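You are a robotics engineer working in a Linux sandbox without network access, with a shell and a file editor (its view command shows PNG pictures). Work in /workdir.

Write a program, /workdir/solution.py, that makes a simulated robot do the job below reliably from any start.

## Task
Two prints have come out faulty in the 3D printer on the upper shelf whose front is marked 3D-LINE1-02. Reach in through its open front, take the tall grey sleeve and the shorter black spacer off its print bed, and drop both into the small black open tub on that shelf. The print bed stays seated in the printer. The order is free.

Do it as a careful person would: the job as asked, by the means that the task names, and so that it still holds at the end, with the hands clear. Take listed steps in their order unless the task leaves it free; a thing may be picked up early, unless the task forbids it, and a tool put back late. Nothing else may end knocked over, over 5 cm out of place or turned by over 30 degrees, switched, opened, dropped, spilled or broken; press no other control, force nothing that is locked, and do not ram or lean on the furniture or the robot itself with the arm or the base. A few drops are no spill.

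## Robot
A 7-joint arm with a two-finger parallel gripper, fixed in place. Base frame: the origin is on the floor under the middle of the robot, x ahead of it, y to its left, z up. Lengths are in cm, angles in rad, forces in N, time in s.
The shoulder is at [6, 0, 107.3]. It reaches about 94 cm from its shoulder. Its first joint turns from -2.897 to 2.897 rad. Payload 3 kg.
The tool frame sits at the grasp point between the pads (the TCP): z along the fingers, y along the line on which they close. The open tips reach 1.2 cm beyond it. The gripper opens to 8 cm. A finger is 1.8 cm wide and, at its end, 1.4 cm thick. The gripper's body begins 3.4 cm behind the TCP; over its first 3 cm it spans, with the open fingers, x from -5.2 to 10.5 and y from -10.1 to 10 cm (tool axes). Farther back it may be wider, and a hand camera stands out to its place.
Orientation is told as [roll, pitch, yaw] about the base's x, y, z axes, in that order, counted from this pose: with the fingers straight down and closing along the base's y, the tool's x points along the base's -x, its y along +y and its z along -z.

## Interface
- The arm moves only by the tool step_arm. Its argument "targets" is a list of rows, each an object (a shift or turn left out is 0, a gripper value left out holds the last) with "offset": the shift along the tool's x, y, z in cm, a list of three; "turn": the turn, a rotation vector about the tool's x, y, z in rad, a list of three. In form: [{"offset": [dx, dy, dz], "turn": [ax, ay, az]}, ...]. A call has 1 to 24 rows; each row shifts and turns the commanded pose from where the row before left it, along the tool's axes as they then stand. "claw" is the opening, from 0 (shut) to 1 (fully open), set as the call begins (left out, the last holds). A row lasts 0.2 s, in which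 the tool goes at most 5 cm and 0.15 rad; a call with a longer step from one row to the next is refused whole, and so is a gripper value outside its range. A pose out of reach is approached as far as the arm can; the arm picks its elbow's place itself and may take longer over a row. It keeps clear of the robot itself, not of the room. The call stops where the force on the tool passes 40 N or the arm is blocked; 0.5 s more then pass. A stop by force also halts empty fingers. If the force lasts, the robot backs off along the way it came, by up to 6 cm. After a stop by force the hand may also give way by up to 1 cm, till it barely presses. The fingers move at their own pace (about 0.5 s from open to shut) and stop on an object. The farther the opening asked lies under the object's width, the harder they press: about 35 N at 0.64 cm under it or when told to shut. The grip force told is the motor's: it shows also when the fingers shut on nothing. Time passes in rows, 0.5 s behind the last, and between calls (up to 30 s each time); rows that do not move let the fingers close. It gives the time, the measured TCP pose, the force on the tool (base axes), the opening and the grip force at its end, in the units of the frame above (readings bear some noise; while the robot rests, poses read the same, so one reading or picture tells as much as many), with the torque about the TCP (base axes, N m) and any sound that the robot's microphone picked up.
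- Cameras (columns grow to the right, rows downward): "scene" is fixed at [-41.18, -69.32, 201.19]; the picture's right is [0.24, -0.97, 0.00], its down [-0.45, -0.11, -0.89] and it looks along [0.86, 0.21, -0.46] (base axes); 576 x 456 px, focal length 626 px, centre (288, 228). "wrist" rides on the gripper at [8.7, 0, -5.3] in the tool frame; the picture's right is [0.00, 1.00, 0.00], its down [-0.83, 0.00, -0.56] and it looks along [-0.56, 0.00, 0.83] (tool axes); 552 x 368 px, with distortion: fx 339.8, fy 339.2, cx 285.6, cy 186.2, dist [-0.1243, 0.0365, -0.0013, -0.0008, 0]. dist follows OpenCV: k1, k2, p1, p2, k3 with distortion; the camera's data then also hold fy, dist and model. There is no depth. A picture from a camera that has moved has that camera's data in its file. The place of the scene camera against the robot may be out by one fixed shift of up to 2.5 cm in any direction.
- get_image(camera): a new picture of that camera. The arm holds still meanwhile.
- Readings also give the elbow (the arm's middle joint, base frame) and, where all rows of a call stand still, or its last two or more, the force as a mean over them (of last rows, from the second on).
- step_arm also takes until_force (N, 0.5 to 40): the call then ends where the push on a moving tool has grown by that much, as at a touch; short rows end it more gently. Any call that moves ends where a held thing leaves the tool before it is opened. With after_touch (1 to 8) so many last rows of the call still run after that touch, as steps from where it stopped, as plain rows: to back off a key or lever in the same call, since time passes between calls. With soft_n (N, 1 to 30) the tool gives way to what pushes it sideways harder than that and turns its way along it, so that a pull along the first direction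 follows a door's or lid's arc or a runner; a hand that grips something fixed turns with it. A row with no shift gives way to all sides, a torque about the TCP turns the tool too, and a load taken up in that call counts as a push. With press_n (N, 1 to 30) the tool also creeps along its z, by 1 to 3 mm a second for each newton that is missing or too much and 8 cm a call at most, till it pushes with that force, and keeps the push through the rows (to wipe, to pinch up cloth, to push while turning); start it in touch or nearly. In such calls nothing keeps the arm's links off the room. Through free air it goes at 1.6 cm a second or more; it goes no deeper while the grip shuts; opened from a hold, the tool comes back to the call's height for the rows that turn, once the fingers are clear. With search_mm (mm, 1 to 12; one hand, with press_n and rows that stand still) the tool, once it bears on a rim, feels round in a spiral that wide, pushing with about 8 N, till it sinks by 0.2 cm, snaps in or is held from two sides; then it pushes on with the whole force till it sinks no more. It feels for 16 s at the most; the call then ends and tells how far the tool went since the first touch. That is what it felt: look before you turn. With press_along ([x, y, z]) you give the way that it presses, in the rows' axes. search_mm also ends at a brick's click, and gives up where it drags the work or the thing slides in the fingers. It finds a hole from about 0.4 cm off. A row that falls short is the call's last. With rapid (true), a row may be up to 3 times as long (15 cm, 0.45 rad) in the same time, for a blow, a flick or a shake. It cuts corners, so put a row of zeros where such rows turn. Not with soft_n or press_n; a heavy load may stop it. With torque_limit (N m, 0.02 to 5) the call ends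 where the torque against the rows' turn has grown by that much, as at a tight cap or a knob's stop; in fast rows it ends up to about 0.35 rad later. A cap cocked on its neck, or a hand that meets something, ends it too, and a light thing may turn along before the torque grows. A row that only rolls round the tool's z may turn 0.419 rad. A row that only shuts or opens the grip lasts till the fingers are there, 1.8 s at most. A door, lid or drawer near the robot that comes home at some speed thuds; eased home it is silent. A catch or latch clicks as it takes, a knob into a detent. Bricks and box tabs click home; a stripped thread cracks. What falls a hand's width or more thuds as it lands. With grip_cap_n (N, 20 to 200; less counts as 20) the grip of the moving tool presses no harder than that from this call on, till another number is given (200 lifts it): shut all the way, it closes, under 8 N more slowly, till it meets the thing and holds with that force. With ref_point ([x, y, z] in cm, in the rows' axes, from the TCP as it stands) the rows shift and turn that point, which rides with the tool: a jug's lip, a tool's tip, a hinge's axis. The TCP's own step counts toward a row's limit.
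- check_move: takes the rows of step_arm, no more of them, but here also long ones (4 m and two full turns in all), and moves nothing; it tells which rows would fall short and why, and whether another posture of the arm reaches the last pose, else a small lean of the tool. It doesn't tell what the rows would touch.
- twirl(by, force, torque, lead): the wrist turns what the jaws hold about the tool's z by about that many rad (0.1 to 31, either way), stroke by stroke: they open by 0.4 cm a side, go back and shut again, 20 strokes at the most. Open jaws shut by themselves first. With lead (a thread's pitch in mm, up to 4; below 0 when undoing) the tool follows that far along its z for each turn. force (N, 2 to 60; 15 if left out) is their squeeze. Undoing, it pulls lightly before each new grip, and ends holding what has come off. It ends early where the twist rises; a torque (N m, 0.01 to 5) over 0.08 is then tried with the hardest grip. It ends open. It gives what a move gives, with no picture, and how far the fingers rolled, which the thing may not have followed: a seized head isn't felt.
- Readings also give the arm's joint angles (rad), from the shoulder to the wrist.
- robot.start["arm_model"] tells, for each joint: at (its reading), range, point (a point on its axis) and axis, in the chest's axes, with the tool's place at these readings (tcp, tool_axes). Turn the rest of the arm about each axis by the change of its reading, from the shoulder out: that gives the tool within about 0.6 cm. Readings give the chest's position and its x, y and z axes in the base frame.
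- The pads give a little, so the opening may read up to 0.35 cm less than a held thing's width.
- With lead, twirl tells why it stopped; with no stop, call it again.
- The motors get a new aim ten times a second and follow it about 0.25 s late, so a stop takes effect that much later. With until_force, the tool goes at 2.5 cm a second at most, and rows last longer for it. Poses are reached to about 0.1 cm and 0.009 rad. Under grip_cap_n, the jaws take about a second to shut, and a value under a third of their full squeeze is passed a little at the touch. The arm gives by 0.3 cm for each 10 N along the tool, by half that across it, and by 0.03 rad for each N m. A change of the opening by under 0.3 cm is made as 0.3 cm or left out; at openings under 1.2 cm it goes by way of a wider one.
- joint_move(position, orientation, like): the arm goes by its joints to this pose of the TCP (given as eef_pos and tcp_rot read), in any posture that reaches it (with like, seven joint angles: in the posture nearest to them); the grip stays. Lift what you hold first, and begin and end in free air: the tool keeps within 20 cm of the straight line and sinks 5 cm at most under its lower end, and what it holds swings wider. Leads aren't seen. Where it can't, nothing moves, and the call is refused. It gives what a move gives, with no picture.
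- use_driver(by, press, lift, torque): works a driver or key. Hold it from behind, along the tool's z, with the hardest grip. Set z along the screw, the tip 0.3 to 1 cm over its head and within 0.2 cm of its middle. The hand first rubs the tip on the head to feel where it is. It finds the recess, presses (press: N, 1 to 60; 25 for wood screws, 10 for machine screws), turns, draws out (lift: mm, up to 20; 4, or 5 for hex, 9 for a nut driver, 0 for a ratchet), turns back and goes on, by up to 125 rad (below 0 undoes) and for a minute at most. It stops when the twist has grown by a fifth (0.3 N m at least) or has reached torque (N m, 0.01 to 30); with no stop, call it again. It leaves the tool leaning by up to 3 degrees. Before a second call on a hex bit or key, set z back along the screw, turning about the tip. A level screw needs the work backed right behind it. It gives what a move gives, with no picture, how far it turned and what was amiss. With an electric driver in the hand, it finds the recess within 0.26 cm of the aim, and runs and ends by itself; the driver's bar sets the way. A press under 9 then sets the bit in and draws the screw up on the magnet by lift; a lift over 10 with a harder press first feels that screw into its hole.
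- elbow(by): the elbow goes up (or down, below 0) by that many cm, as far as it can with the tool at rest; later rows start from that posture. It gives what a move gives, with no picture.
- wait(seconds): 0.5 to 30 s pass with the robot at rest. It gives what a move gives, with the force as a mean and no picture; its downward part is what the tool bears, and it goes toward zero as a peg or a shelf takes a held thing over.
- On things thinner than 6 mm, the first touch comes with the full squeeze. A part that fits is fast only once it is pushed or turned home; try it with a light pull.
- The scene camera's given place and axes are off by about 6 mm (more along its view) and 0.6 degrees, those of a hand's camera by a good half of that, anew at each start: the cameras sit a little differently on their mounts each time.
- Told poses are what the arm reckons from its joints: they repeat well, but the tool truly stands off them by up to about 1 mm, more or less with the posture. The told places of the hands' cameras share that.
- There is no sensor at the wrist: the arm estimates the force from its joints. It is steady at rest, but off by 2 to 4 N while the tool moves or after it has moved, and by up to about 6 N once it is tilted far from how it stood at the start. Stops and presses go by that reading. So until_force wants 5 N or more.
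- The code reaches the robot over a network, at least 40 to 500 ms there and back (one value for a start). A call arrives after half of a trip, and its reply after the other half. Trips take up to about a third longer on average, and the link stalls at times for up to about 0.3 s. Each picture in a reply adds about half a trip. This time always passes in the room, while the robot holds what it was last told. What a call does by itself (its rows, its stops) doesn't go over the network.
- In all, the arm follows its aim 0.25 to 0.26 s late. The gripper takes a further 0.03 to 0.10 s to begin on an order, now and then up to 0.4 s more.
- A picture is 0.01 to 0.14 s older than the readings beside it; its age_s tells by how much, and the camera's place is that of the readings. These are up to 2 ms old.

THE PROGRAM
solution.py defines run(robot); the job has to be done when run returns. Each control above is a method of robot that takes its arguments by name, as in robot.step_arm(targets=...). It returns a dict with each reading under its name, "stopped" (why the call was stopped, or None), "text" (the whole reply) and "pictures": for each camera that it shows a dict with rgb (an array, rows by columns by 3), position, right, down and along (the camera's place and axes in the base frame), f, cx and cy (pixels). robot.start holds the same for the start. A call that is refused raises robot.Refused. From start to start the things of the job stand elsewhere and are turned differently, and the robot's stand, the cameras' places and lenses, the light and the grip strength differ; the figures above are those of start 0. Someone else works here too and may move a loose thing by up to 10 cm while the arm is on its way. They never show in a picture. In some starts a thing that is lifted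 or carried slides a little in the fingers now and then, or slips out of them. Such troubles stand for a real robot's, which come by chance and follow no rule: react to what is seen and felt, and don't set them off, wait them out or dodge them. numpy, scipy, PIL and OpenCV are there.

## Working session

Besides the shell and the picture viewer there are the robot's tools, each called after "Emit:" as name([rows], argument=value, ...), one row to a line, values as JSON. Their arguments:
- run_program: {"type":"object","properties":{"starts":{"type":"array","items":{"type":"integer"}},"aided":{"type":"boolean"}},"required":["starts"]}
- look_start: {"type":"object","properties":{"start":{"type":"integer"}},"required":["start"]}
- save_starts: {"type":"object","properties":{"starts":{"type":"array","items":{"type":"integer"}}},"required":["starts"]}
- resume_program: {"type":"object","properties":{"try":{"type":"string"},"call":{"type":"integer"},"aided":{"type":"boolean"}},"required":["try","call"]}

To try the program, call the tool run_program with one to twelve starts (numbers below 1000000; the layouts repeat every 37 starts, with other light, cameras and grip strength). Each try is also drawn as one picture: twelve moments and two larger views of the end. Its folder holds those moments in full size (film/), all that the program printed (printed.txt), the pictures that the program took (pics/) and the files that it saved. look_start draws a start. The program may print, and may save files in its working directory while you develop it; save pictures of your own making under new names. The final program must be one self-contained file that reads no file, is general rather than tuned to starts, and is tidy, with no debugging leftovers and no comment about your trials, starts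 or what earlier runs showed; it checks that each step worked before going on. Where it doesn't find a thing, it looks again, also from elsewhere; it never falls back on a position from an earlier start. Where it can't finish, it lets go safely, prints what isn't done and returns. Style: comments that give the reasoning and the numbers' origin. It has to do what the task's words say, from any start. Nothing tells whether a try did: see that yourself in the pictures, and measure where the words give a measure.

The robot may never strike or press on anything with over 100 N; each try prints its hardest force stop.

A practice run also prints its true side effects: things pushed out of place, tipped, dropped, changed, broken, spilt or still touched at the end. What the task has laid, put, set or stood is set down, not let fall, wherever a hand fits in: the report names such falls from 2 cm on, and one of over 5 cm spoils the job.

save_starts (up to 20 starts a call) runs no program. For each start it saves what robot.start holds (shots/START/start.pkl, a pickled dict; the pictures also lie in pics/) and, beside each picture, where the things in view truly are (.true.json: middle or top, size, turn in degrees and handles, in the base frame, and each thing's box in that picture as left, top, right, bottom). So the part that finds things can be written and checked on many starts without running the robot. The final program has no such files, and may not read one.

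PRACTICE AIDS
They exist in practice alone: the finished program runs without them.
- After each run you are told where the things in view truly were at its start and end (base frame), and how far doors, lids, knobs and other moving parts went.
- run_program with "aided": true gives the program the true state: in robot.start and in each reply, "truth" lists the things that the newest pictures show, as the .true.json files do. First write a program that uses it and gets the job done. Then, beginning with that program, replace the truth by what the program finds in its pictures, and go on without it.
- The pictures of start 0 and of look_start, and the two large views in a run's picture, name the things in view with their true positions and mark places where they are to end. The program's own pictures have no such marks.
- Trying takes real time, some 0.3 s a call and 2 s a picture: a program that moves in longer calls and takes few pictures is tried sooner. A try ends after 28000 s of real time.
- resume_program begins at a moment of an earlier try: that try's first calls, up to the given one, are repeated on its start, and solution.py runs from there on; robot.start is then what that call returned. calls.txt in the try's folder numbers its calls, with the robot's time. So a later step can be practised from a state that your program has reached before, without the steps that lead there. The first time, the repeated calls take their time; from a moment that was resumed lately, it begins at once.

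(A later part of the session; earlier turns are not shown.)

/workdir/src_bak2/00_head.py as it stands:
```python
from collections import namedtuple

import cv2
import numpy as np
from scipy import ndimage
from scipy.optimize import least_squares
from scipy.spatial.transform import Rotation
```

```bash
cd /workdir && ls && wc -l src/*.py && cat src/40_plan.py
```

```text
cal.py
cands.pkl
core.py
data.py
dev.py
dev_fall.py
devlog.py
dry.py
dryq
dump.py
est.pkl
exp2.py
exp3.py
feas.py
feas2.py
job0.py
kin.py
label.npy
log.pkl
logsheet.py
mk.sh
mk0.sh
mounts.pkl
p.txt
p1.txt
p2.txt
pics
plan1.py
plan_test.py
probe.py
reg.pkl
rows.pkl
runs
sheet.py
shots
solution.py
src
src_bak1
src_bak2
start0
summ.py
t1.py
t10.py
t11.py
t12.py
t13.py
t14.py
t15.py
t16.py
t17.py
t2.py
t20.py
t21.py
t22.py
t23.py
t24.py
t25.py
t26.py
t27.py
t28.py
t29.py
t3.py
t30.py
t31.py
t32.py
t33.py
t4.py
t40.py
t41.py
t42.py
t43.py
t44.py
t45.py
t46.py
t47.py
t48.py
t5.py
t50.py
t51.py
t52.py
t53.py
t54.py
t55.py
t56.py
t57.py
t58.py
t59.py
t6.py
t60.py
t7.py
t8.py
t9.py
tab.py
tubs.pkl
view
why.py
   20 src/00_head.py
  244 src/10_arm.py
  219 src/20_move.py
  180 src/30_see.py
  108 src/32_printer.py
  240 src/34_things.py
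  142 src/40_plan.py
  337 src/50_job.py
 1490 total


# ---------------------------------------------------------------------------------------------
# Where the hand looks from, takes a print and leaves it
# ---------------------------------------------------------------------------------------------

CAMERA_IN_TOOL = np.array([8.7, 0.0, -5.3])
LIFT = 0.7    # clears the bed, and leaves the camera its room under the roof
LET_GO = 1.5  # the jaws open by this much more than a print's width, which passes its foot ring


def print_box(kind, frame):
    return frame, np.array([kind.foot_radius, kind.foot_radius, kind.length / 2])


def tub_boxes(tub):
    """The tub's four walls."""
    (x, y), z = TUB_HALF, (SHELF_Z, RIM_Z)
    walls = [box((side * x, side * (x - TUB_WALL)), (-y, y), z) for side in (-1, 1)]
    walls += [box((-x, x), (side * y, side * (y - TUB_WALL)), z) for side in (-1, 1)]
    return [(tub @ frame, half) for frame, half in walls]


def print_balls(kind, frame):
    """Balls inside a print's outline, along its axis."""
    reach = kind.length / 2 - kind.radius
    centres = place(frame, np.linspace(-reach, reach, 4)[:, None] * UP)
    return [(*centre, kind.radius) for centre in centres]


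def backed(tools, way, slope=0.0):
    """The poses drawn back against the way that the fingers point, level or rising by the slope."""
    ahead = tools[..., :3, 2] * (1, 1, 0)
    ahead /= np.linalg.norm(ahead, axis=-1, keepdims=True)
    slope = np.radians(slope)[..., None]
    return moved(tools, way * (np.sin(slope) * UP - np.cos(slope) * ahead))


def seated(frame):
    """A print's frame, in the tool's, once the jaws have centred it and squared it up."""
    axis = frame[:3, 2]
    square = axis * ((0, 1, 0) if abs(axis[1]) > 0.7 else (1, 0, 1))
    turn = Rotation.from_rotvec(np.cross(axis, square / np.linalg.norm(square)))
    return pose(frame[:3, 3] * (1, 0, 1), turn.as_matrix() @ frame[:3, :3])


def plan_view(arm, target, distance, yaw, pitch):
    """A pose near the wished one from which the hand camera sees the target over the fingers."""
    wish, spread = np.array([distance, yaw, pitch, 0, 8]), np.array([4, 15, 8, 8, 5])

    def moves(options):
        distance, yaw, pitch, aside, below = options.T
        # The camera's axis dips 34 degrees more than the fingers do.
        sight = hand((0, 0, 0), yaw + aside, pitch + 34 - below)[:, :3, 2]
        stand = hand(target - distance[:, None] * sight, yaw, pitch) @ pose(-CAMERA_IN_TOOL)
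        return [stand], -np.square((options - wish) / spread).sum(1) / 2, np.inf

    return arm.choose([Family(moves, wish, spread, arm.opening)], 2.0, "look").stops


def plan_grip(arm, kind, frame):
    """The best grip of a print: a stop 7 cm before it, one just over the grip, and the grip.

    On the bed the hand comes in level, as the roof leaves the camera only about 2 cm; a dip near
    27 degrees keeps the gripper's body off the bed and the wrist under the roof. Where reach or
    room run short, the print is taken nearer its top and nearer the fingertips.
    """
    axis = frame[:3, 2] * (1 if frame[2, 2] > 0 else -1)
    easy_yaw, standing = arm.bearing(frame[:3, 3]) / 2, axis[2] > 0.95

    def family(width, play, wish, spread, reach):
        """Options hold yaw, pitch, the place along the axis, how far the TCP stays short of the
        axis, and the slope of the way in. Reach limits how far each may be from the wish."""
        def moves(options):
            options = np.clip(options, *(np.add(wish, side) for side in np.transpose(reach)))
            yaw, pitch, along, short, slope = options.T
            # Over a lying print the TCP stays 0.7 cm higher, so that the tips clear the floor.
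            grips = hand(frame[:3, 3] + along[:, None] * axis + (not standing) * 0.7 * UP, yaw, pitch)
            grips = moved(grips, -short[:, None] * grips[:, :3, 2])
            above = moved(grips, LIFT * UP)
            cost = np.square((options - wish) / spread).sum(1) / 6 + np.square((yaw - easy_yaw) / 60)
            return [backed(above, 7, slope), above, grips], play - cost, np.inf

        return Family(moves, wish, spread, min(width + play, 8))

    def level(turn):
        """The yaw nearest the easy one at which the hand points along a lying print, plus turn."""
        return easy_yaw + (np.degrees(np.arctan2(axis[1], axis[0])) + turn - easy_yaw + 90) % 180 - 90

    # At most, the pads cover the last centimetre of a print and their ends pass its axis by 0.5 cm.
    last, families = kind.length / 2 - 1.2, []
    for play in (3.6, 1.6):
        if standing:
            families.append(family(2 * kind.radius, play, (easy_yaw, 27, 1, 0, 0), (15, 6, 0.4, 0.2, 8),
                                   [(-90, 90), (-30, 40), (-1.5, last), (0, 0.7), (0, 60)]))
        else:
            # The jaws close level and square a lying print up: on its flanks by as much as the
            # play allows, on its ends by 10 degrees.
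            skew = 12 + 5 * play
            families.append(family(2 * kind.radius, play, (level(0), 45, 0, 0, 35), (10, 12, 0.8, 0.1, 15),
                                   [(-skew, skew), (-30, 40), (-last, last), (0, 0.2), (-35, 40)]))
            families.append(family(kind.length, play, (level(90), 45, 0, 0, 35), (4, 12, 0.1, 0.1, 15),
                                   [(-10, 10), (-30, 40), (0, 0), (0, 0.2), (-35, 40)]))
    return arm.choose(families, 1.0, f"grip the {kind.name}")


def plan_release(arm, kind, held, tub, toward, occupied):
    """Stops that bring the held print into the tub's mouth: before it, over it and in it.

    The print goes to the end that lies toward the given direction, and keeps off the occupied
    places, which are the tops of prints that stand in the tub.
    """
    spine = place(held, np.array([-0.5, 0, 0.5])[:, None] * kind.length * UP)  # foot, middle, top
    radii = np.array([kind.foot_radius, kind.radius, kind.radius])
    end, to_tub = np.sign(tub[:3, 1] @ toward), np.linalg.inv(tub)
    # The opened fingers are as wide as the mouth and would wedge in it, so their tips stay over it.
    opening = min(arm.opening + LET_GO, 8)
    tips = grid([-0.9, 0.9], np.array([-1, 1]) * (opening / 2 + 1.4), [1.2])

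    def moves(options):
        tools = hand(options[:, :3], *options[:, 3:].T)
        points, axis = place(to_tub @ tools, spine), (to_tub @ tools @ held)[:, :3, 2]
        across = np.sqrt(1 - np.clip(axis, -1, 1) ** 2)  # how far a ring reaches along each axis
        lean, to_wall = across[:, 2], TUB_HALF - TUB_WALL - np.abs(points[..., :2])
        margins = (to_wall - radii[:, None] * across[:, None, :2]).min(-1)
        for top in occupied:  # a touch on its edge does no harm, as the print glances off inward
            distances = np.linalg.norm(points[..., :2] - place(to_tub, top)[:2], axis=-1)
            margins = np.minimum(margins, distances - radii - SLEEVE.radius + 0.5)
        lowest = points[..., 2].min(-1) - lean * kind.foot_radius
        over = moved(tools, np.maximum(RIM_Z + 1.2 - lowest, 0.1)[:, None] * UP)
        # A centimetre of margin comes first; then a short fall, an upright print, the wished end.
        value = 8 * (np.minimum(margins.min(-1), 1.1) + 0.1 * margins.min(-1) - 0.1 * points[:, 1, 2]
                     - 2 * lean ** 2 + 0.3 * end * points[:, 1, 1] * (not occupied))
        # If need be, the upper end overhangs the rim: with the rest well inside, the print tips in.
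        margins[np.arange(len(tools)), np.where(axis[:, 2] > 0, 2, 0)] += 2.5 * lean
        margin = np.minimum(margins.min(-1) - 0.3 - 0.4 * lean,
                            place(tools, tips)[..., 2].min(-1) - RIM_Z - 0.6)
        return [backed(moved(over, 1.5 * UP), 6), over, tools], value, margin

    families = [Family(moves, (*place(tub, (0, y, RIM_Z + 3)), yaw, 28, 0), (1, 1, 1, 12, 8, 8), opening)
                for y, yaw in ((-end, -50), (end, -35), (end, -65))]
    return arm.choose(families, 0.8, "get over the tub").stops
```

```bash
cd /workdir && cat src/50_job.py
```

```text
# ---------------------------------------------------------------------------------------------
# The job
# ---------------------------------------------------------------------------------------------

# Views as (target, distance, yaw, pitch). The tub is seen from several sides, as it is black in
# a dark corner. The deck and the shelf are where a print lands if it slips on the way.
TUB_VIEWS = [((-12, -37, 145), *view)
             for view in ((30, -40, 20), (25, -50, 30), (22, -35, 36), (22, -65, 36))]
BED_VIEWS = [((-3, 1, BED_Z), 26, 0, 16), ((-4, 12, BED_Z), 26, 15, 18), ((-4, -6, BED_Z), 24, -20, 20)]
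DECK_VIEW = (-10, -19, DECK_Z), 26, -20, 22
SHELF_VIEW = (-21, -20, SHELF_Z), 30, -20, 30
BED_CORNER = (-6.3, -14.5)  # the last place over the bed on the way to the tub
GUARD = 12.0  # N; twice the error of the force that the arm estimates


class Job:
    def __init__(self, robot):
        self.robot, self.arm = robot, Arm(robot)
        self.mount = np.eye(4)        # how the hand camera sits off its told pose
        self.tub = None
        self.before = []              # pictures of bed, deck, shelf and tub before the first grip
        self.left = [SLEEVE, SPACER]  # the tall sleeve would be in the hand's way, so it goes first
        self.tries = []               # the prints that the hand has gone for so far
        self.places = {}              # frames of the prints that are left, as last seen
        self.sighted = {}             # how well they fit, if that is fresh enough to plan a grip on
        self.sleeve_top = None        # where the sleeve's top is, once it stands in the tub
        self.held = None              # kind and frame, in the tool's frame, of the print in hand
        self.way_in = []              # the stops of the last grip

    def look(self, masked=True):
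        """A picture of the hand camera in the printer's frame."""
        picture = Picture(self.robot.get_image(camera="wrist")["pictures"]["wrist"], self.arm.tool_in_base)
        picture.camera = np.linalg.inv(self.arm.printer) @ picture.camera @ self.mount
        return self.mask(picture) if masked else picture

    def mask(self, picture):
        """Leave the fingers and their load out of a picture."""
        for ball in finger_balls(self.arm.reading["grip_width"]) + self.arm.load:
            picture.hide(place(self.arm.tool, ball[:3]), 1.15 * ball[3])
        return picture

    def look_from(self, target, distance, yaw, pitch):
        if target[1] > -30:  # before the printer, the hand points halfway along the arm's bearing
            yaw += self.arm.bearing((0, 0)) / 2
        self.avoid()
        self.arm.go(plan_view(self.arm, np.array(target, float), distance, yaw, pitch))
        return self.look()

    def look_again(self, earlier):
        """A picture from the stand of an earlier one, with what has changed outside the tub."""
        self.avoid()
        self.arm.go([np.linalg.inv(self.arm.printer) @ earlier.stand])
        picture = self.look()
        for centre in grid([-1.2, 1.2], [-2.6, 0, 2.6], SHELF_Z + np.array([2, 4.5, 7])):
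            picture.hide(place(self.tub, centre), 2.0)
        picture.compare(earlier)
        return picture

    def avoid(self, target=None):
        """Tell the arm of the loose things. Till the tub is found, it blocks that end of the shelf.

        Of the print to be gripped only the core counts: the hand's balls keep 1 cm to spare.
        """
        things = [box((-24, 6), (-44, -30), (SHELF_Z, RIM_Z))] if self.tub is None else tub_boxes(self.tub)
        for kind, frame in self.places.items():
            core = frame, np.array([0.4, 0.4, kind.length / 2 - 0.3])
            things.append(core if kind is target else print_box(kind, frame))
        self.arm.things = things

    def place_printer(self):
        """Place the printer roughly with the scene camera. The arm may hide it, so it ducks."""
        picture = self.robot.start["pictures"]["scene"]
        for _ in range(3):
            printer, lead = find_printer(Picture(picture))
            if lead > 0.2:
                self.arm.printer = printer
                return
            if self.arm.tool[2, 3] > SHOULDER[2] + 10:
                self.arm.follow([moved(self.arm.tool, -8 * UP)], guard=GUARD)
            picture = self.robot.get_image(camera="scene")["pictures"]["scene"]
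        raise Trouble("the scene camera doesn't show the printer")

    def settle(self, pictures, search):
        """Correct the printer's frame and the camera's mount, if the pictures show the printer."""
        change, mount, share = register(pictures, search)
        if share < 0.55:
            return False
        self.arm.printer, self.mount = self.arm.printer @ change, self.mount @ mount
        for picture in pictures:
            picture.camera = np.linalg.inv(change) @ picture.camera @ mount
        return True

    def survey(self):
        """Measure the printer with the hand camera, read its marking, find the tub and the prints."""
        self.place_printer()
        self.avoid()
        self.arm.unfold()
        for turn in (-12, 24, None):
            front = self.look()
            if self.settle([front], search=6):
                whole, last_sign = read_marking(front, np.eye(4))
                if whole > 0.6 and last_sign > 0.45:
                    break
            if turn is None:
                raise Trouble("no printer marked 3D-LINE1-02 is in view")
            tool = backed(self.arm.tool, 2)
            self.arm.follow([pose(tool[:3, 3], turned("z", turn) @ tool[:3, :3])], guard=GUARD)
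        pictures = [self.look_from(*view) for view in (SHELF_VIEW, *TUB_VIEWS[:2], DECK_VIEW, BED_VIEWS[0])]
        if not self.settle([front, *pictures], search=0.5):
            raise Trouble("the pictures of the printer don't agree")
        shelf, *beside, deck, bed = pictures
        self.before = [bed, deck, shelf, beside[0]]
        self.seek_tub(beside)
        self.note_prints(bed)
        for kind, frame in self.places.items():  # what the prints hide can't be compared later
            for ball in print_balls(kind, frame):
                bed.hide(np.array(ball[:3]), 1.25 * ball[3])

    def seek_tub(self, pictures):
        """Find the tub in the pictures, adding views from elsewhere till its place is clear."""
        for view in TUB_VIEWS[::-1] + [None]:
            tub = find_tub(pictures[-3:], self.tub)
            if tub is not None:
                self.tub = tub
                return
            if view is None:
                raise Trouble("the tub isn't to be seen")
            pictures.append(self.look_from(*view))

    def note_prints(self, picture):
        """Note where the picture shows prints better than those before it did."""
        finders = [find_on_bed] if picture.compared is None else [find_on_bed, find_fallen]
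        for kind in self.left:
            for find in finders:
                if self.sighted.get(kind, 0) < SURE:
                    frame, share = find(kind, picture)
                    if share > self.sighted.get(kind, LIKELY):
                        self.places[kind], self.sighted[kind] = frame, share

    def seek_prints(self):
        """Look round till all prints that are left are sighted: one unseen might get knocked."""
        for view in self.before + BED_VIEWS[1:]:
            if all(self.sighted.get(kind, 0) >= SURE for kind in self.left):
                return
            try:
                self.note_prints(self.look_again(view) if view in self.before else self.look_from(*view))
            except NoWay:
                continue

    def choose_grip(self):
        """The first print that can be seen and reached, and its grip. After three tries at one
        print, the other has its turn."""
        self.seek_prints()
        trouble = NoWay("no print that is left is to be seen")
        for kind in sorted(self.left, key=lambda kind: self.tries.count(kind) // 3):
            if kind in self.sighted:
                self.avoid(kind)
                try:
                    return kind, plan_grip(self.arm, kind, self.places[kind])
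                except NoWay as no_way:
                    trouble = no_way
        self.sighted = {}
        raise trouble

    def sight(self, kind, tolerance):
        """Measure a print again from close by; it has to be within the tolerance (cm) of its place."""
        former = self.places.pop(kind)
        frame, share = find_again(kind, former, self.look())
        if share < 0.5:
            raise Trouble(f"the {kind.name} is no longer where it was")
        self.places[kind] = frame
        parallel = abs(frame[:3, 2] @ former[:3, 2]) > np.cos(np.radians(10))
        if apart(frame, former)[0] > tolerance or not parallel:
            self.sighted = dict.fromkeys(self.places, SURE)
            raise Trouble(f"the {kind.name} is off the place that its grip was planned for")
        return frame

    def pick(self, kind, grip):
        """Take a print. It is sighted three times on the way in, as someone may move it."""
        arm, (ready, above, at) = self.arm, grip.stops
        planned, shift, self.sighted = self.places[kind], np.zeros(3), {}
        self.tries.append(kind)
        arm.set_jaws(grip.opening)
        arm.go(grip.stops)
        for leg in ([], [between(ready, above, 2)[0]], [above, at]):
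            arm.follow([moved(stop, shift) for stop in leg], 1.0, GUARD)
            shift = (self.sight(kind, 0.4 if leg else 0.8) - planned)[:3, 3]
        self.way_in = [moved(stop, shift) for stop in grip.stops]
        arm.set_jaws(0)
        self.hold(kind, seated(np.linalg.inv(arm.tool) @ self.places.pop(kind)))
        arm.follow([self.way_in[1]], 0.5, GUARD + 3)

    def hold(self, kind, frame):
        """Note how a print sits in the jaws, and check that their opening agrees."""
        # The pads give by up to 0.35 cm; on the foot ring they stand 0.6 cm wider.
        width = kind.length if abs(frame[1, 2]) > 0.7 else 2 * kind.radius
        if not -0.5 < self.arm.reading["grip_width"] - width < 0.9:
            self.held, self.arm.load = None, []
            raise Trouble(f"the jaws don't hold the {kind.name}")
        self.held, self.arm.load = (kind, frame), print_balls(kind, frame)

    def carry(self):
        """Keep low over the bed as far as it goes, so that a print that slips doesn't fall far."""
        arm, tool = self.arm, self.arm.tool
        if floor_under(*tool[:2, 3]) != BED_Z or tool[1, 3] < BED_CORNER[1] + 3:
            return
        self.avoid()
        yaw = np.degrees(np.arctan2(tool[1, 2], tool[0, 2]))
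        corners = [pose((*BED_CORNER, tool[2, 3]), turned("z", wish - yaw) @ tool[:3, :3])
                   for wish in arm.bearing(BED_CORNER) / 2 + np.array([-12, -25, 0])]
        slack = arm.foresee(between(tool, np.array(corners), 12))[0].min(1)
        if slack.max() > -0.1:
            arm.follow([corners[np.minimum(slack, 0.2).argmax()]])

    def aim(self):
        """Bring the held print before the tub, and give the stops from there into its mouth.

        A look from there tells whether the tub is still in place and the print has slid.
        """
        arm, kind = self.arm, self.held[0]
        # The sleeve goes to the far end, which leaves the easier end to the spacer.
        outward = self.tub[:3, 3] - place(np.linalg.inv(arm.printer), SHOULDER)
        toward = outward if len(self.left) > 1 else -outward
        occupied = [] if self.sleeve_top is None else [self.sleeve_top]
        for _ in range(4):
            self.avoid()
            tub, held = self.tub, self.held[1]
            stops = plan_release(arm, kind, held, tub, toward, occupied)
            arm.go(stops, room=0.8)
            picture = self.look(masked=False)
            seen = np.linalg.inv(arm.tool) @ find_held(kind, arm.tool @ held, picture)
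            slid = apart(seen, held)[0] > 0.5
            self.hold(kind, seen if slid else held)
            self.seek_tub([self.mask(picture)])
            shift, turn = (self.tub - tub)[:3, 3], abs(self.tub[:3, 0] @ tub[:3, 1])
            if not slid and np.linalg.norm(shift) < 0.6 and turn < 0.08:
                if apart(arm.tool, stops[0])[0] > 1:  # the load hid the tub: it was seen from elsewhere
                    arm.go(stops, room=0.8)
                return [moved(stop, shift) for stop in stops]
        raise Trouble("the tub or the print doesn't stay in its place")

    def drop(self):
        """Let the held print go in the tub's mouth, draw back and check where it went."""
        kind, (before, over, inside) = self.held[0], self.aim()
        self.arm.follow([over, inside], 1.0, GUARD)
        self.hold(*self.held)
        self.let_go()
        self.arm.follow([over, before], 1.0, GUARD)
        self.arm.set_jaws(8)
        self.check_tub(kind)
        self.left.remove(kind)

    def let_go(self):
        self.arm.set_jaws(min(self.arm.reading["grip_width"] + LET_GO, 8))
        self.held, self.arm.load = None, []

    def check_tub(self, kind):
        """Check a drop. Only a standing sleeve shows in the dark of the tub; otherwise a print
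        counts as in when it is neither across the tub's mouth nor on the shelf around."""
        pictures = [self.look()]
        self.seek_tub(pictures)
        picture = pictures[-1]
        if kind is SLEEVE or SLEEVE not in self.left:
            sleeve = find_in_tub(picture, self.tub)
            self.sleeve_top = None if sleeve is None else place(sleeve, SLEEVE.length / 2 * UP)
            if sleeve is not None:
                if kind is SLEEVE:
                    return
                picture.hide(self.sleeve_top, SLEEVE.radius)
        frame, share = find_perched(kind, picture, self.tub)
        if share < 0.75:
            frame, share = find_fallen(kind, self.look_again(self.before[-1]))
        if share > LIKELY:
            self.places[kind], self.sighted = frame, {kind: share}
            raise Trouble(f"the {kind.name} has missed the tub")

    def recover(self):
        """After a hitch: if the jaws are empty, open them and draw back the way they point."""
        arm = self.arm
        arm.reading = self.robot.wait(seconds=2)  # what moves comes to rest
        if self.held and arm.reading["grip_width"] > 1.0:
            return
        self.held, arm.load = None, []
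        arm.set_jaws(max(arm.reading["grip_width"], 6))
        self.avoid()
        ways = np.array([between(arm.tool, backed(arm.tool, 7, slope), 5) for slope in (25, 10, 0, 45)])
        slack = np.minimum(arm.foresee(ways)[0], 0.5).sum(1)
        arm.follow([ways[slack.argmax(), -1]], 1.0, GUARD)

    def clear_bed(self):
        """Bring the prints to the tub one by one, taking up again after each hitch."""
        patience, upset = 10, False
        while self.left:
            try:
                if upset:
                    self.recover()
                    upset = False
                if not self.held:
                    self.pick(*self.choose_grip())
                    self.carry()
                self.drop()
            except Trouble as trouble:
                # A search that found no way is unlikely to find one next time.
                upset = not isinstance(trouble, NoWay)
                patience -= 1 if upset else 4
                if patience <= 0:
                    raise
                print(f"Trying again: {trouble}.")

    def withdraw(self):
        """End with empty jaws and the hand clear. A print still in hand is set down where it stood."""
        self.avoid()
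        if self.held:
            ready, above, at = self.way_in
            self.arm.go([above, at], room=0.5)
            self.arm.follow([at], 0.5, GUARD)
            self.let_go()
            self.arm.follow([above, ready], 1.0, GUARD)
        if self.tub is not None:
            self.arm.go(plan_view(self.arm, np.array([-12, -20, DECK_Z]), 38, -25, 20))


def run(robot):
    job = Job(robot)
    try:
        job.survey()
        job.clear_bed()
    except (Trouble, robot.Refused) as trouble:
        print(f"Giving up: {trouble}.")
    try:
        job.withdraw()
    except (Trouble, robot.Refused) as trouble:
        print(f"The hand isn't clear: {trouble}.")
    for kind in job.left:
        print(f"Not done: the {kind.name} isn't known to be in the tub.")
```

```bash
cd /workdir && cat src/00_head.py src/10_arm.py src/20_move.py
```

```text
"""Take the grey sleeve and the black spacer off the bed of printer 3D-LINE1-02 and drop them in the tub.

The scene camera places the printer roughly. The arm then turns its hand so that the camera is on
top, and with that camera measures the printer, reads its marking and finds the tub and the prints.
The pictures have no depth, so each thing is found by fitting its known outline to their edges.
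Each print is gripped from the front, carried low to the tub and let go in its mouth. If a print
is moved, slips or misses the tub, it is sought again and taken up from where it is.

The printer's opening is hardly taller than the hand, so each move is first played through on a
model of the arm and the furniture. Lengths are in cm; angles are in degrees, except for joints.
"""
from collections import namedtuple
from functools import partial

import cv2
import numpy as np
from scipy import ndimage
from scipy.optimize import least_squares
from scipy.spatial.transform import Rotation

# ---------------------------------------------------------------------------------------------
# Poses (4 x 4 matrices, cm)
# ---------------------------------------------------------------------------------------------

UP = np.array([0.0, 0.0, 1.0])
FINGERS_DOWN = np.diag([-1.0, 1.0, -1.0])  # the tool's axes where tcp_rot reads zero


def pose(position=(0, 0, 0), axes=np.eye(3)):
    matrix = np.zeros(np.broadcast_shapes(np.shape(position)[:-1], axes.shape[:-2]) + (4, 4))
    matrix[..., :3, :3], matrix[..., :3, 3], matrix[..., 3, 3] = axes, position, 1
    return matrix


def turned(axis, degrees):
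    return Rotation.from_euler(axis, degrees, degrees=True).as_matrix()


def moved(matrix, shift):
    return pose(matrix[..., :3, 3] + shift, matrix[..., :3, :3])


def place(matrix, points):
    points = np.asarray(points, float)
    shift = matrix[..., None, :3, 3] if points.ndim > 1 else matrix[..., :3, 3]
    return points @ matrix[..., :3, :3].swapaxes(-1, -2) + shift


def hand(position, yaw, pitch, roll=0.0):
    """Tool poses with the camera on top: yaw turns left, pitch dips the fingers (degrees)."""
    level = np.array([[0.0, 0.0, 1.0], [0.0, -1.0, 0.0], [1.0, 0.0, 0.0]])
    angles = np.stack(np.broadcast_arrays(yaw, pitch, roll), -1)
    return pose(position, turned("ZYX", angles) @ level)


def between(a, b, count):
    """So many poses on the straight way from a to b, b included; a and b may be arrays."""
    a, b = np.broadcast_arrays(a, b)
    share = np.arange(1, count + 1)[:, None] / count
    rest = (a[..., :3, :3].swapaxes(-1, -2) @ b[..., :3, :3]).reshape(-1, 3, 3)
    twists = share * Rotation.from_matrix(rest).as_rotvec()[:, None]
    turns = Rotation.from_rotvec(twists.reshape(-1, 3)).as_matrix()
    a, b = a[..., None, :, :], b[..., None, :, :]
    return pose(a[..., :3, 3] + share * (b - a)[..., :3, 3],
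                a[..., :3, :3] @ turns.reshape(a.shape[:-3] + (count, 3, 3)))


def apart(a, b):
    """Distance (cm) and angle (rad) between two poses."""
    return (np.linalg.norm(b[:3, 3] - a[:3, 3]),
            Rotation.from_matrix(a[:3, :3].T @ b[:3, :3]).magnitude())


def chain(stops, counts):
    """Paths along straight lines through the stops, with so many poses on each leg."""
    stops = np.broadcast_arrays(*stops)
    return np.concatenate([between(*leg) for leg in zip(stops, stops[1:], counts)], -3)


def line(stops, step=2.0):
    """One path through the stops, in steps of at most that many cm and 0.04 rad for each cm."""
    legs = [apart(a, b) for a, b in zip(stops, stops[1:])]
    return chain(stops, [int(max(way, angle / 0.04) / step) + 1 for way, angle in legs])


def evolve(merit, mean, spread, rounds=8, size=120):
    """Cross-entropy search: the parameters with the highest merit, and that merit."""
    random = np.random.default_rng(0)
    mean, spread = np.array(mean, float), np.diag(np.square(spread, dtype=float))
    best = mean
    for _ in range(rounds):
        options = random.multivariate_normal(mean, spread, size, method="eigh")
        options[0], options[1] = best, mean
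        merits = merit(options)
        elite = options[np.argsort(-merits)[:size // 8]]
        spread = 0.5 * spread + 0.5 * (elite - mean).T @ (elite - mean) / len(elite)
        best, mean = elite[0], elite.mean(0)
    return best, merits.max()


# ---------------------------------------------------------------------------------------------
# The arm: a Franka Panda. Nothing keeps it off the room, so every move is played through first.
# ---------------------------------------------------------------------------------------------

SHOULDER = (6.0, 0.0, 107.3)
# The maker's link table (a, alpha, d), and how this robot's readings map to its joint angles.
LINKS = [(0, 0, 0), (0, -90, 0), (0, 90, 31.6), (8.25, 90, 0), (-8.25, -90, 38.4), (0, 90, 0),
         (8.8, 90, 0)]
JOINT_SIGN = np.array([1, 1, 1, -1, 1, -1, 1.0])
JOINT_ZERO = np.array([0, 0, 0, 0, 0, np.pi, np.pi / 4])
FLANGE_TO_TOOL = pose((0, 0, 20.7), turned("z", 135))
ELBOW, WRIST, TOOL = 3, 5, 7  # places in the list of frames: seven links, then the tool
# The elbow is straight at 0.47 rad and the wrist at 0; rows can't be followed through there.
MOST_STRETCHED = 0.6, 0.15

# Balls that cover the links: frame, centre, radius, and the gap that each is to keep. The
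# elbow's place is foreseen less well than the hand's, so it keeps the widest gap.
ARM_BALLS = [(frame, *ball, gap) for frame, gap, balls in [
    (1, 3.5, [(0, 0, 7.5, 6), (0, -12, 0, 6), (0, -17, 0, 6)]),
    (2, 3.5, [(0, 0, -9, 6), (8.25, 7, 0, 5.6), (8.25, 2, 0, 5.7), (4, 3, -3, 5.7)]),
    (3, 3.5, [(0, 0, 2, 5.7), (0, 0, 7.2, 5.6), (-8.25, 8, 0, 6), (-4, 3, 3, 5.7)]),
    (4, 3.0, [(0, 0, -22, 5.8), (0, 4.5, -18, 4.5), (0, 7.5, -14, 3.7)]),
    (4, 2.0, [(0, 8.5, -10, 3.7), (0, 9, -6, 3.9), (0, 3.5, 0, 5.3), (0, 8.3, 0, 5.2)]),
    (5, 1.5, [(0, 0, 1.5, 5.3), (4.4, 1, 1, 5)]),
    (5, 0.8, [(8.8, 5.2, 0, 4.2), (8.8, 1.5, 0, 4.8), (8.8, -2.5, 0, 4.8)]),
    (TOOL, 1.0, [(0, 0, -12.8, 4.7), (2, -6, -12.4, 2.8), (-2, -6, -12.4, 2.8)]),
] for ball in balls]
# The gripper's body as the data sheet gives it (y to 10.1, x from -5.2), and the camera.
ARM_BALLS += [(TOOL, 0, y, z, radius, 0.7) for y in (-7.2, -4.8, -2.4, 0, 2.4, 4.8, 7.2)
              for z, radius in ((-5.3, 2.3), (-7.9, 3.0))]
ARM_BALLS += [(TOOL, side * x, y, z, 1.0, 0.7) for side in (-1, 1) for y in (-9.2, 9.2)
              for x, z in ((1.0, -4.3), (1.2, -6), (1.4, -7.7), (1.5, -9.2))]
ARM_BALLS += [(TOOL, -3.2, 0, -5.4, 2.15, 0.3), (TOOL, 8.9, 0, -6, 2.4, 1.0),
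              (TOOL, 5.3, 0, -7.8, 1.8, 1.0)]


def finger_balls(opening):
    """Balls (x, y, z, radius) round the fingers at this opening, in the tool's frame."""
    return [(0, side * (opening / 2 + out), z, radius) for side in (-1, 1)
            for out, z, radius in ((0.7, 0.3, 1.1), (1.0, -1.3, 1.2), (1.4, -2.7, 1.3))]


def link_frames(joints):
    """Frames of the links and the tool in the base frame, for any array of postures."""
    angles = np.asarray(joints) * JOINT_SIGN + JOINT_ZERO
    frames, frame = [], pose(SHOULDER)
    for k, (a, alpha, d) in enumerate(LINKS):
        spin = np.zeros(angles.shape[:-1] + (4, 4))
        spin[..., 0, 0] = spin[..., 1, 1] = np.cos(angles[..., k])
        spin[..., 1, 0] = np.sin(angles[..., k])
        spin[..., 0, 1] = -spin[..., 1, 0]
        spin[..., 2, 2] = spin[..., 3, 3] = 1
        spin[..., 2, 3] = d
        frame = frame @ pose((a, 0, 0), turned("x", alpha)) @ spin
        frames.append(frame)
    return np.stack(frames + [frame @ FLANGE_TO_TOOL], axis=-3)


def pose_error(frames, goal):
    """Jacobian and the way from the tool to the goal; 30 cm weigh as much as one radian."""
    tool = frames[..., TOOL, :, :]
    axes = frames[..., :TOOL, :3, 2] * JOINT_SIGN[:, None]
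    levers = tool[..., None, :3, 3] - frames[..., :TOOL, :3, 3]
    jacobian = np.concatenate([np.cross(axes, levers) / 30, axes], -1).swapaxes(-1, -2)
    twist = 0.5 * np.cross(tool[..., :3, :3], goal[..., :3, :3], axis=-2).sum(-1)
    return jacobian, np.concatenate([(goal[..., :3, 3] - tool[..., :3, 3]) / 30, twist], -1)


def replay(joints, paths):
    """Postures along each of the tool's paths, and by how much (cm) each pose is missed.

    step_arm takes the least joint motion for each row, which is what the pseudo-inverse gives.
    """
    joints = np.array(np.broadcast_to(joints, (len(paths), 7)))
    postures, misses = [], []
    frames = link_frames(joints)
    for goal in paths.swapaxes(0, 1):
        for share in (0.5, 1.0, 1.0):
            jacobian, error = pose_error(frames, goal)
            square = jacobian @ jacobian.swapaxes(1, 2) + 1e-3 * np.eye(6)
            change = (jacobian.swapaxes(1, 2) @ np.linalg.solve(square, error[..., None]))[..., 0]
            joints = joints + np.clip(share * change, -0.3, 0.3)
            frames = link_frames(joints)
        postures.append(joints)
        misses.append(30 * np.linalg.norm(pose_error(frames, goal)[1], axis=-1))
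    return np.stack(postures, 1), np.stack(misses, 1)


def swing_elbow(joints, rise):
    """Postures while the elbow rises by that many cm (or sinks) and the tool rests."""
    postures, first = [joints], link_frames(joints)
    for _ in range(30):
        frames = link_frames(joints)
        jacobian, error = pose_error(frames, first[TOOL])
        idle = np.linalg.svd(jacobian)[2][-1]  # the joint motion that doesn't move the tool
        slope = (link_frames(joints + 0.01 * idle) - frames)[ELBOW, 2, 3] / 0.01
        rest = rise - (frames - first)[ELBOW, 2, 3]
        if abs(slope) < 1 or abs(rest) < 0.1:
            break
        joints = joints + idle * np.clip(rest / slope, -0.1, 0.1) + np.linalg.pinv(jacobian) @ error
        postures.append(joints)
    return np.array(postures)


def box(u, v, z):
    """An upright box as (pose, half sizes), from its three ranges."""
    ranges = np.array([u, v, z], float)
    return pose(ranges.mean(1)), np.ptp(ranges, axis=1) / 2


def plank(v, a, b, depth):
    """A box whose front edge runs from a to b, both (u, z), and which reaches depth behind it."""
    (u0, z0), (u1, z1) = a, b
    axes = turned("y", np.degrees(np.arctan2(u1 - u0, z1 - z0)))
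    centre = np.array([(u0 + u1) / 2, np.mean(v), (z0 + z1) / 2]) + axes[:, 0] * depth / 2
    return pose(centre, axes), np.array([depth, np.ptp(v), np.hypot(u1 - u0, z1 - z0)]) / 2


def gaps(points, boxes):
    """Distance from each point to the nearest of the boxes; below zero inside of one."""
    nearest = np.full(points.shape[:-1], np.inf)
    for frame, half in boxes:
        out = np.abs((points - frame[:3, 3]) @ frame[:3, :3]) - half
        x, y, z = np.moveaxis(out, -1, 0)
        outside = np.sqrt(np.maximum(x, 0) ** 2 + np.maximum(y, 0) ** 2 + np.maximum(z, 0) ** 2)
        nearest = np.minimum(nearest, outside + np.minimum(np.maximum(np.maximum(x, y), z), 0))
    return nearest


# The robot's own mast with its head, in the base frame.
MAST = [box((-20.5, -14.5), (14.5, 20.5), (70, 165)), box((-24, -7), (10.5, 25), (154, 167))]

# ---------------------------------------------------------------------------------------------
# The furniture in the printer's frame: the origin is on the floor under the middle of the bed,
# u points into the printer, v to the left, z up. Sizes are measured with the hand camera.
# ---------------------------------------------------------------------------------------------

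SHELF_Z, DECK_Z, BED_Z, ROOF_Z = 138.9, 144.7, 148.5, 175.5
FRONT_U, SIDE_V = -16.5, 29.2

FURNITURE = [
    box((-27, 40), (-49.3, 250), (130.5, SHELF_Z)),          # shelf with its front beam
    box((-27, 40), (-49.3, 250), (0, 92)),                   # what stands on the shelf below
    box((-26.5, -21.3), (-49.3, -42.5), (0, 250)),           # the rack's upright
    box((-33, -26), (-50, -46), (125, 135)),                 # hook on it
    box((-22, 40), (-47, -44), (138, 143.5)),                # level brace
    plank((-47.2, -44.2), (-22.2, 141), (12.4, 190), 2.6),   # slanted brace
    box((-300, 40), (-90, -50), (0, 250)),                   # lamp, wall and the next rack
    box((-97, -74), (41, 62), (0, 100)),                     # post in the aisle
    box((-19, 30), (42, 70), (SHELF_Z, 175)),                # dry box
    box((-21, -18), (35, 38), (SHELF_Z, 143)),               # spare part on the shelf
    box((FRONT_U, 16.5), (-SIDE_V, SIDE_V), (SHELF_Z, DECK_Z)),
    box((-17.4, -16), (22.5, 25), (140, 143.5)),             # power switch
    box((-17, -16), (-25.8, -18.6), (140.6, 142.8)),         # start key and bed-down key
    box((-8, 8), (-16.5, 16.5), (147.6, BED_Z)),             # the bed, with its corners cut
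    box((-7, 7), (-17.5, 17.5), (147.6, BED_Z)),
    box((-9.8, 9), (-13, 13), (DECK_Z, 148)),                # the bed's carrier
    box((-1.2, 1.2), (-19, 19), (DECK_Z, 148.4)),
    box((8.5, 16.5), (-SIDE_V, SIDE_V), (DECK_Z, ROOF_Z)),   # back wall with the bed's lift
    box((FRONT_U, 16.5), (-SIDE_V, SIDE_V), (168.3, ROOF_Z)),
    box((-10.7, -8.8), (-21.5, 21.5), (167.4, 169)),         # light bar under the roof
    box((-3.7, 3.7), (16.4, 24.6), (165.3, 169)),            # parked print head
] + [plank(v, *edge) for v in ((-SIDE_V, -27.9), (27.9, SIDE_V))  # side walls: slant and foot
     for edge in (((-3, 149.7), (2, 168.5), 12), ((-11, DECK_Z), (-3, 149.7), 5))]


class Trouble(Exception):
    """A step did not work out; the text tells what was seen or felt."""


class NoWay(Trouble):
    """No move for a step leaves the arm room enough; nothing has moved."""


# A family of moves. For an array of options, moves(options) gives the poses that each passes, what
# it is worth, and a margin (cm) that must stay over zero. The search begins at the wish.
Family = namedtuple("Family", "moves wish spread opening")
Move = namedtuple("Move", "stops opening merit least")


def shortfall(slack, room):
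    return np.square(np.maximum(room - slack, 0)).sum(-1)


class Arm:
    """Moves the robot, with all poses given in the printer's frame."""

    def __init__(self, robot):
        self.robot = robot
        self.reading = robot.start
        self.limits = np.array(robot.start["arm_model"]["range"], float)
        self.limits[ELBOW, 0], self.limits[WRIST, 0] = MOST_STRETCHED
        self.printer = np.eye(4)  # the printer's frame in the base frame
        self.opening = 8.0        # of the jaws, cm
        self.load = []            # balls (x, y, z, radius) round what the jaws hold
        self.things = []          # boxes round the loose things
        self.care = 1.0           # the share of their gaps that the arm's balls keep

    @property
    def joints(self):
        return np.array(self.reading["joint angles"], float)

    @property
    def tool_in_base(self):
        axes = Rotation.from_euler("xyz", self.reading["tcp_rot"]).as_matrix() @ FINGERS_DOWN
        return pose(self.reading["eef_pos"], axes)

    @property
    def tool(self):
        return np.linalg.inv(self.printer) @ self.tool_in_base

    def bearing(self, point):
        """Direction from the shoulder to a point, in degrees."""
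        u, v = np.subtract(point[:2], place(np.linalg.inv(self.printer), SHOULDER)[:2])
        return np.degrees(np.arctan2(v, u))

    def slack(self, postures, opening=None):
        """Room to spare (cm) in these postures; a joint near its stop counts as lack of room."""
        jaws = finger_balls(opening or self.opening) + self.load
        balls, frames = np.array(ARM_BALLS + [(TOOL, *ball, 0.1) for ball in jaws]), link_frames(postures)
        centres = np.concatenate([place(frames[..., k, :, :], balls[balls[:, 0] == k, 1:4])
                                  for k in range(TOOL + 1)], -2)
        found = np.minimum(gaps(centres, MAST), gaps(place(np.linalg.inv(self.printer), centres),
                                                     FURNITURE + self.things))
        to_stop = np.minimum(postures - self.limits[:, 0], self.limits[:, 1] - postures).min(-1)
        return np.minimum((found - balls[:, 4] - self.care * balls[:, 5]).min(-1), 25 * (to_stop - 0.04))

    def foresee(self, paths, joints=None, opening=None):
        """Room to spare at each pose of each path, and the postures along them."""
        postures, misses = replay(self.joints if joints is None else joints, self.printer @ paths)
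        return np.minimum(self.slack(postures, opening), 8 - 30 * misses), postures

    def elbow_places(self):
        """The present posture, then others that the elbow can swing to, each with its rise (cm)."""
        yield 0, self.joints
        needed = min(self.slack(self.joints), 0.5) - 0.2
        for wish in (4, -4, 9, -9):
            swing = swing_elbow(self.joints, wish)
            rise = np.diff(link_frames(swing[[0, -1]])[:, ELBOW, 2, 3])[0]
            if abs(rise) > abs(wish) - 3.5 and self.slack(swing).min() > needed:
                yield float(rise), swing[-1]

    def command(self, **order):
        self.reading = self.robot.step_arm(**order)

    def follow(self, stops, step=2.0, guard=None):
        """Go straight through the stops. With a guard (N), go slowly and halt at such a push."""
        path = line([self.tool, *stops], step) if len(stops) else []
        for first in range(0, len(path), 24):
            poses = np.concatenate([self.tool[None], path[first:first + 24]])
            rows = [{"offset": change[:3, 3].tolist(),
                     "turn": Rotation.from_matrix(change[:3, :3]).as_rotvec().tolist()}
                    for change in np.linalg.inv(poses[:-1]) @ poses[1:]]
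            self.command(targets=rows, **({"until_force": guard} if guard else {}))
            way, angle = apart(self.tool, poses[-1])
            if self.reading["stopped"] or way > 0.8 or angle > 0.05:
                raise Trouble(f"the move ended early ({self.reading['stopped'] or 'fell short'})")

    def set_jaws(self, opening):
        """Open or shut the jaws; the still rows outlast their half second and the order's delay."""
        self.command(targets=[{}] * 4, claw=opening / 8)
        self.opening = max(opening, self.reading["grip_width"])

    def best_move(self, family, joints, room):
        """The family's best move. How its first stop is reached is left to route()."""
        def judge(options):
            stops, value, margin = family.moves(options)
            paths = chain([self.tool, *stops], [5] + [3] * (len(stops) - 1))
            spare = self.foresee(paths, joints, family.opening)[0][:, 4:]
            lack = shortfall(spare, room) + 30 * shortfall(spare, 0) + 100 * np.minimum(margin, 0) ** 2
            return value - lack, np.minimum(spare.min(1), margin)

        best = evolve(lambda options: judge(options)[0], family.wish, family.spread, size=96)[0][None]
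        stops = [stop[0] for stop in family.moves(best)[0]]
        return Move(stops, family.opening, *np.ravel(judge(best)))

    def choose(self, families, room, purpose):
        """The best move of all the families, with that much room (cm) to spare if it can be had.

        If none is clear, other places of the elbow are tried, and last of all narrower gaps.
        """
        for self.care in (1.0, 0.4):
            for _, joints in self.elbow_places():
                moves = [self.best_move(family, joints, room) for family in families]
                moves = [move for move in moves if move.least > -0.1]
                if moves:
                    return max(moves, key=lambda move: move.merit)
        raise NoWay(f"the arm has no room to {purpose}")

    def route(self, stops, joints, room):
        """Two more stops that lead to the first of the given ones, and the least room on the way.

        They lie on the straight line if that leaves the room (cm) to spare, else they are shifted
        and turned till it does. Near its ends a way can't have more room than the ends have.
        """
        start, goal = self.tool, stops[0]
        thirds = between(start, goal, 3)[:2]
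        way, angle = apart(start, goal)
        counts = [int(np.clip(max(way / 4.5, angle / 0.25), 1, 9)) + 1] * 3 + [3] * (len(stops) - 1)

        def vias(changes):
            changes = changes.reshape(-1, 2, 6).swapaxes(0, 1)
            return [pose(third[:3, 3] + change[:, :3],
                         Rotation.from_rotvec(change[:, 3:] / 25).as_matrix() @ third[:3, :3])
                    for third, change in zip(thirds, changes)]

        def slack(changes):
            return self.foresee(chain([start, *vias(changes), *stops], counts), joints)[0]

        def merit(changes):
            spare = slack(changes)
            return (-shortfall(spare, wanted) - 10 * shortfall(spare, np.minimum(wanted, 0))
                    - 0.004 * np.square(changes).sum(1))

        best, steps = np.zeros((1, 12)), 3 * counts[0]
        straight, share = slack(best)[0], np.arange(1, steps + 1) / steps
        wanted = np.clip(straight, 0, room)
        wanted[:steps] = np.minimum(room, np.minimum(
            self.slack(joints) + 0.25 * way * share, wanted[steps - 1] + 0.25 * way * (1 - share)))
        if (wanted - straight).max() > 0.2:
            best = evolve(merit, best[0], np.full(12, 2.5))[0][None]
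        return [via[0] for via in vias(best)], (slack(best) - np.minimum(wanted, 0)).min()

    def go(self, stops, room=1.5, step=2.0):
        """Go to the first stop, in a posture from which the others can follow.

        If no way is clear from the present posture, the elbow is raised or lowered first.
        """
        for rise, joints in self.elbow_places():
            vias, least = self.route(stops, joints, room)
            if least > -0.3 and rise:
                self.reading = self.robot.elbow(by=rise)
                vias, least = self.route(stops, self.joints, room)
            if least > -0.3:
                return self.follow(vias + stops[:1], step)
        raise NoWay("there is no clear way for the arm")

    def unfold(self):
        """Go from any posture to a pose that overlooks the printer, with the camera on top.

        The hand has to roll by half a turn, so the way is drawn in joint space: a straight line
        with three sine waves laid over each joint. The printer's place is known only to about
        4 cm so far, so that much room is sought. The way also decides where the elbow stays,
        so a round trip to the bed and the tub counts toward its merit.
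        """
        start, to_printer = self.joints, np.linalg.inv(self.printer)
        share = np.arange(1, 37)[:, None] / 36
        waves = np.sin(np.pi * share * [1, 2, 3]) / [1, 2, 3]
        trip = [hand((-21, 4, 154), self.bearing((0, 4)) / 2, 25),
                hand((-8, 8, 153), self.bearing((0, 8)) / 2, 28),
                hand((-15, -20, 153), -40, 28), hand((-13, -35, 151), -55, 28)]

        def paths(options):
            u, yaw, pitch = np.clip(options[:, :3], (-34, -35, 8), (-25, 35, 25)).T
            goals = hand(np.c_[u, (u + 10) * np.tan(np.radians(yaw)), 153 + 0.3 * pitch], yaw, pitch)
            # Elbow up, facing the goal, and the last joint half a turn round, as its range allows.
            ahead = place(self.printer @ goals, (0, 0, -12)) - SHOULDER
            ends = np.tile([0, -0.8, 0, 2.0, 0, 1.2, -3.0], (len(options), 1))
            ends[:, 0] = np.arctan2(ahead[:, 1], ahead[:, 0])
            ends = replay(ends, between(link_frames(ends)[:, TOOL], self.printer @ goals, 10))[0]
            postures = start + share * (ends[:, -1:] - start) + waves @ options[:, 3:].reshape(-1, 3, 7)
            return to_printer @ link_frames(postures)[:, :, TOOL]

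        def merit(options):
            way = paths(options)
            slack, postures = self.foresee(np.hstack([way, chain([way[:, -1]] + trip, [2, 2, 4, 2])]))
            # Long steps could jump an obstacle, and lack of room is the worse the longer it lasts.
            steps = np.diff(postures[:, :len(share)], axis=1, prepend=np.tile(start, (len(way), 1, 1)))
            steps = np.linalg.norm(steps, axis=-1)
            lack = np.square(np.maximum(4.5 - slack[:, :len(share)], 0))
            return -(lack * (0.3 + 3 * steps) + 30 * np.square(steps)).sum(1) - 7 * shortfall(slack, 1.0)

        # A hand that starts under the shelf has to swing out sideways first, by the first joint.
        for swing in (0, 1.5, -1.5, 0.8, 2.2):
            mean = np.r_[-29, self.bearing((0, 0)) / 2, 15, np.zeros(21)]
            mean[3::7] = swing * np.array([0.6, 1, 1])
            best = evolve(merit, mean, np.r_[3, 12, 5, np.full(21, 0.35)], rounds=16, size=160)[0]
            way = paths(best[None])[0]
            slack = self.foresee(line([self.tool, *way], 3.0)[None])[0][0]
            # The start itself may be tight; from there the room has to grow.
            if (slack > np.minimum(self.slack(start) - 1 + 0.2 * np.arange(len(slack)), 0)).all():
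                return self.follow(way, step=3.0)
        raise NoWay("there is no clear way to the printer's front")
```

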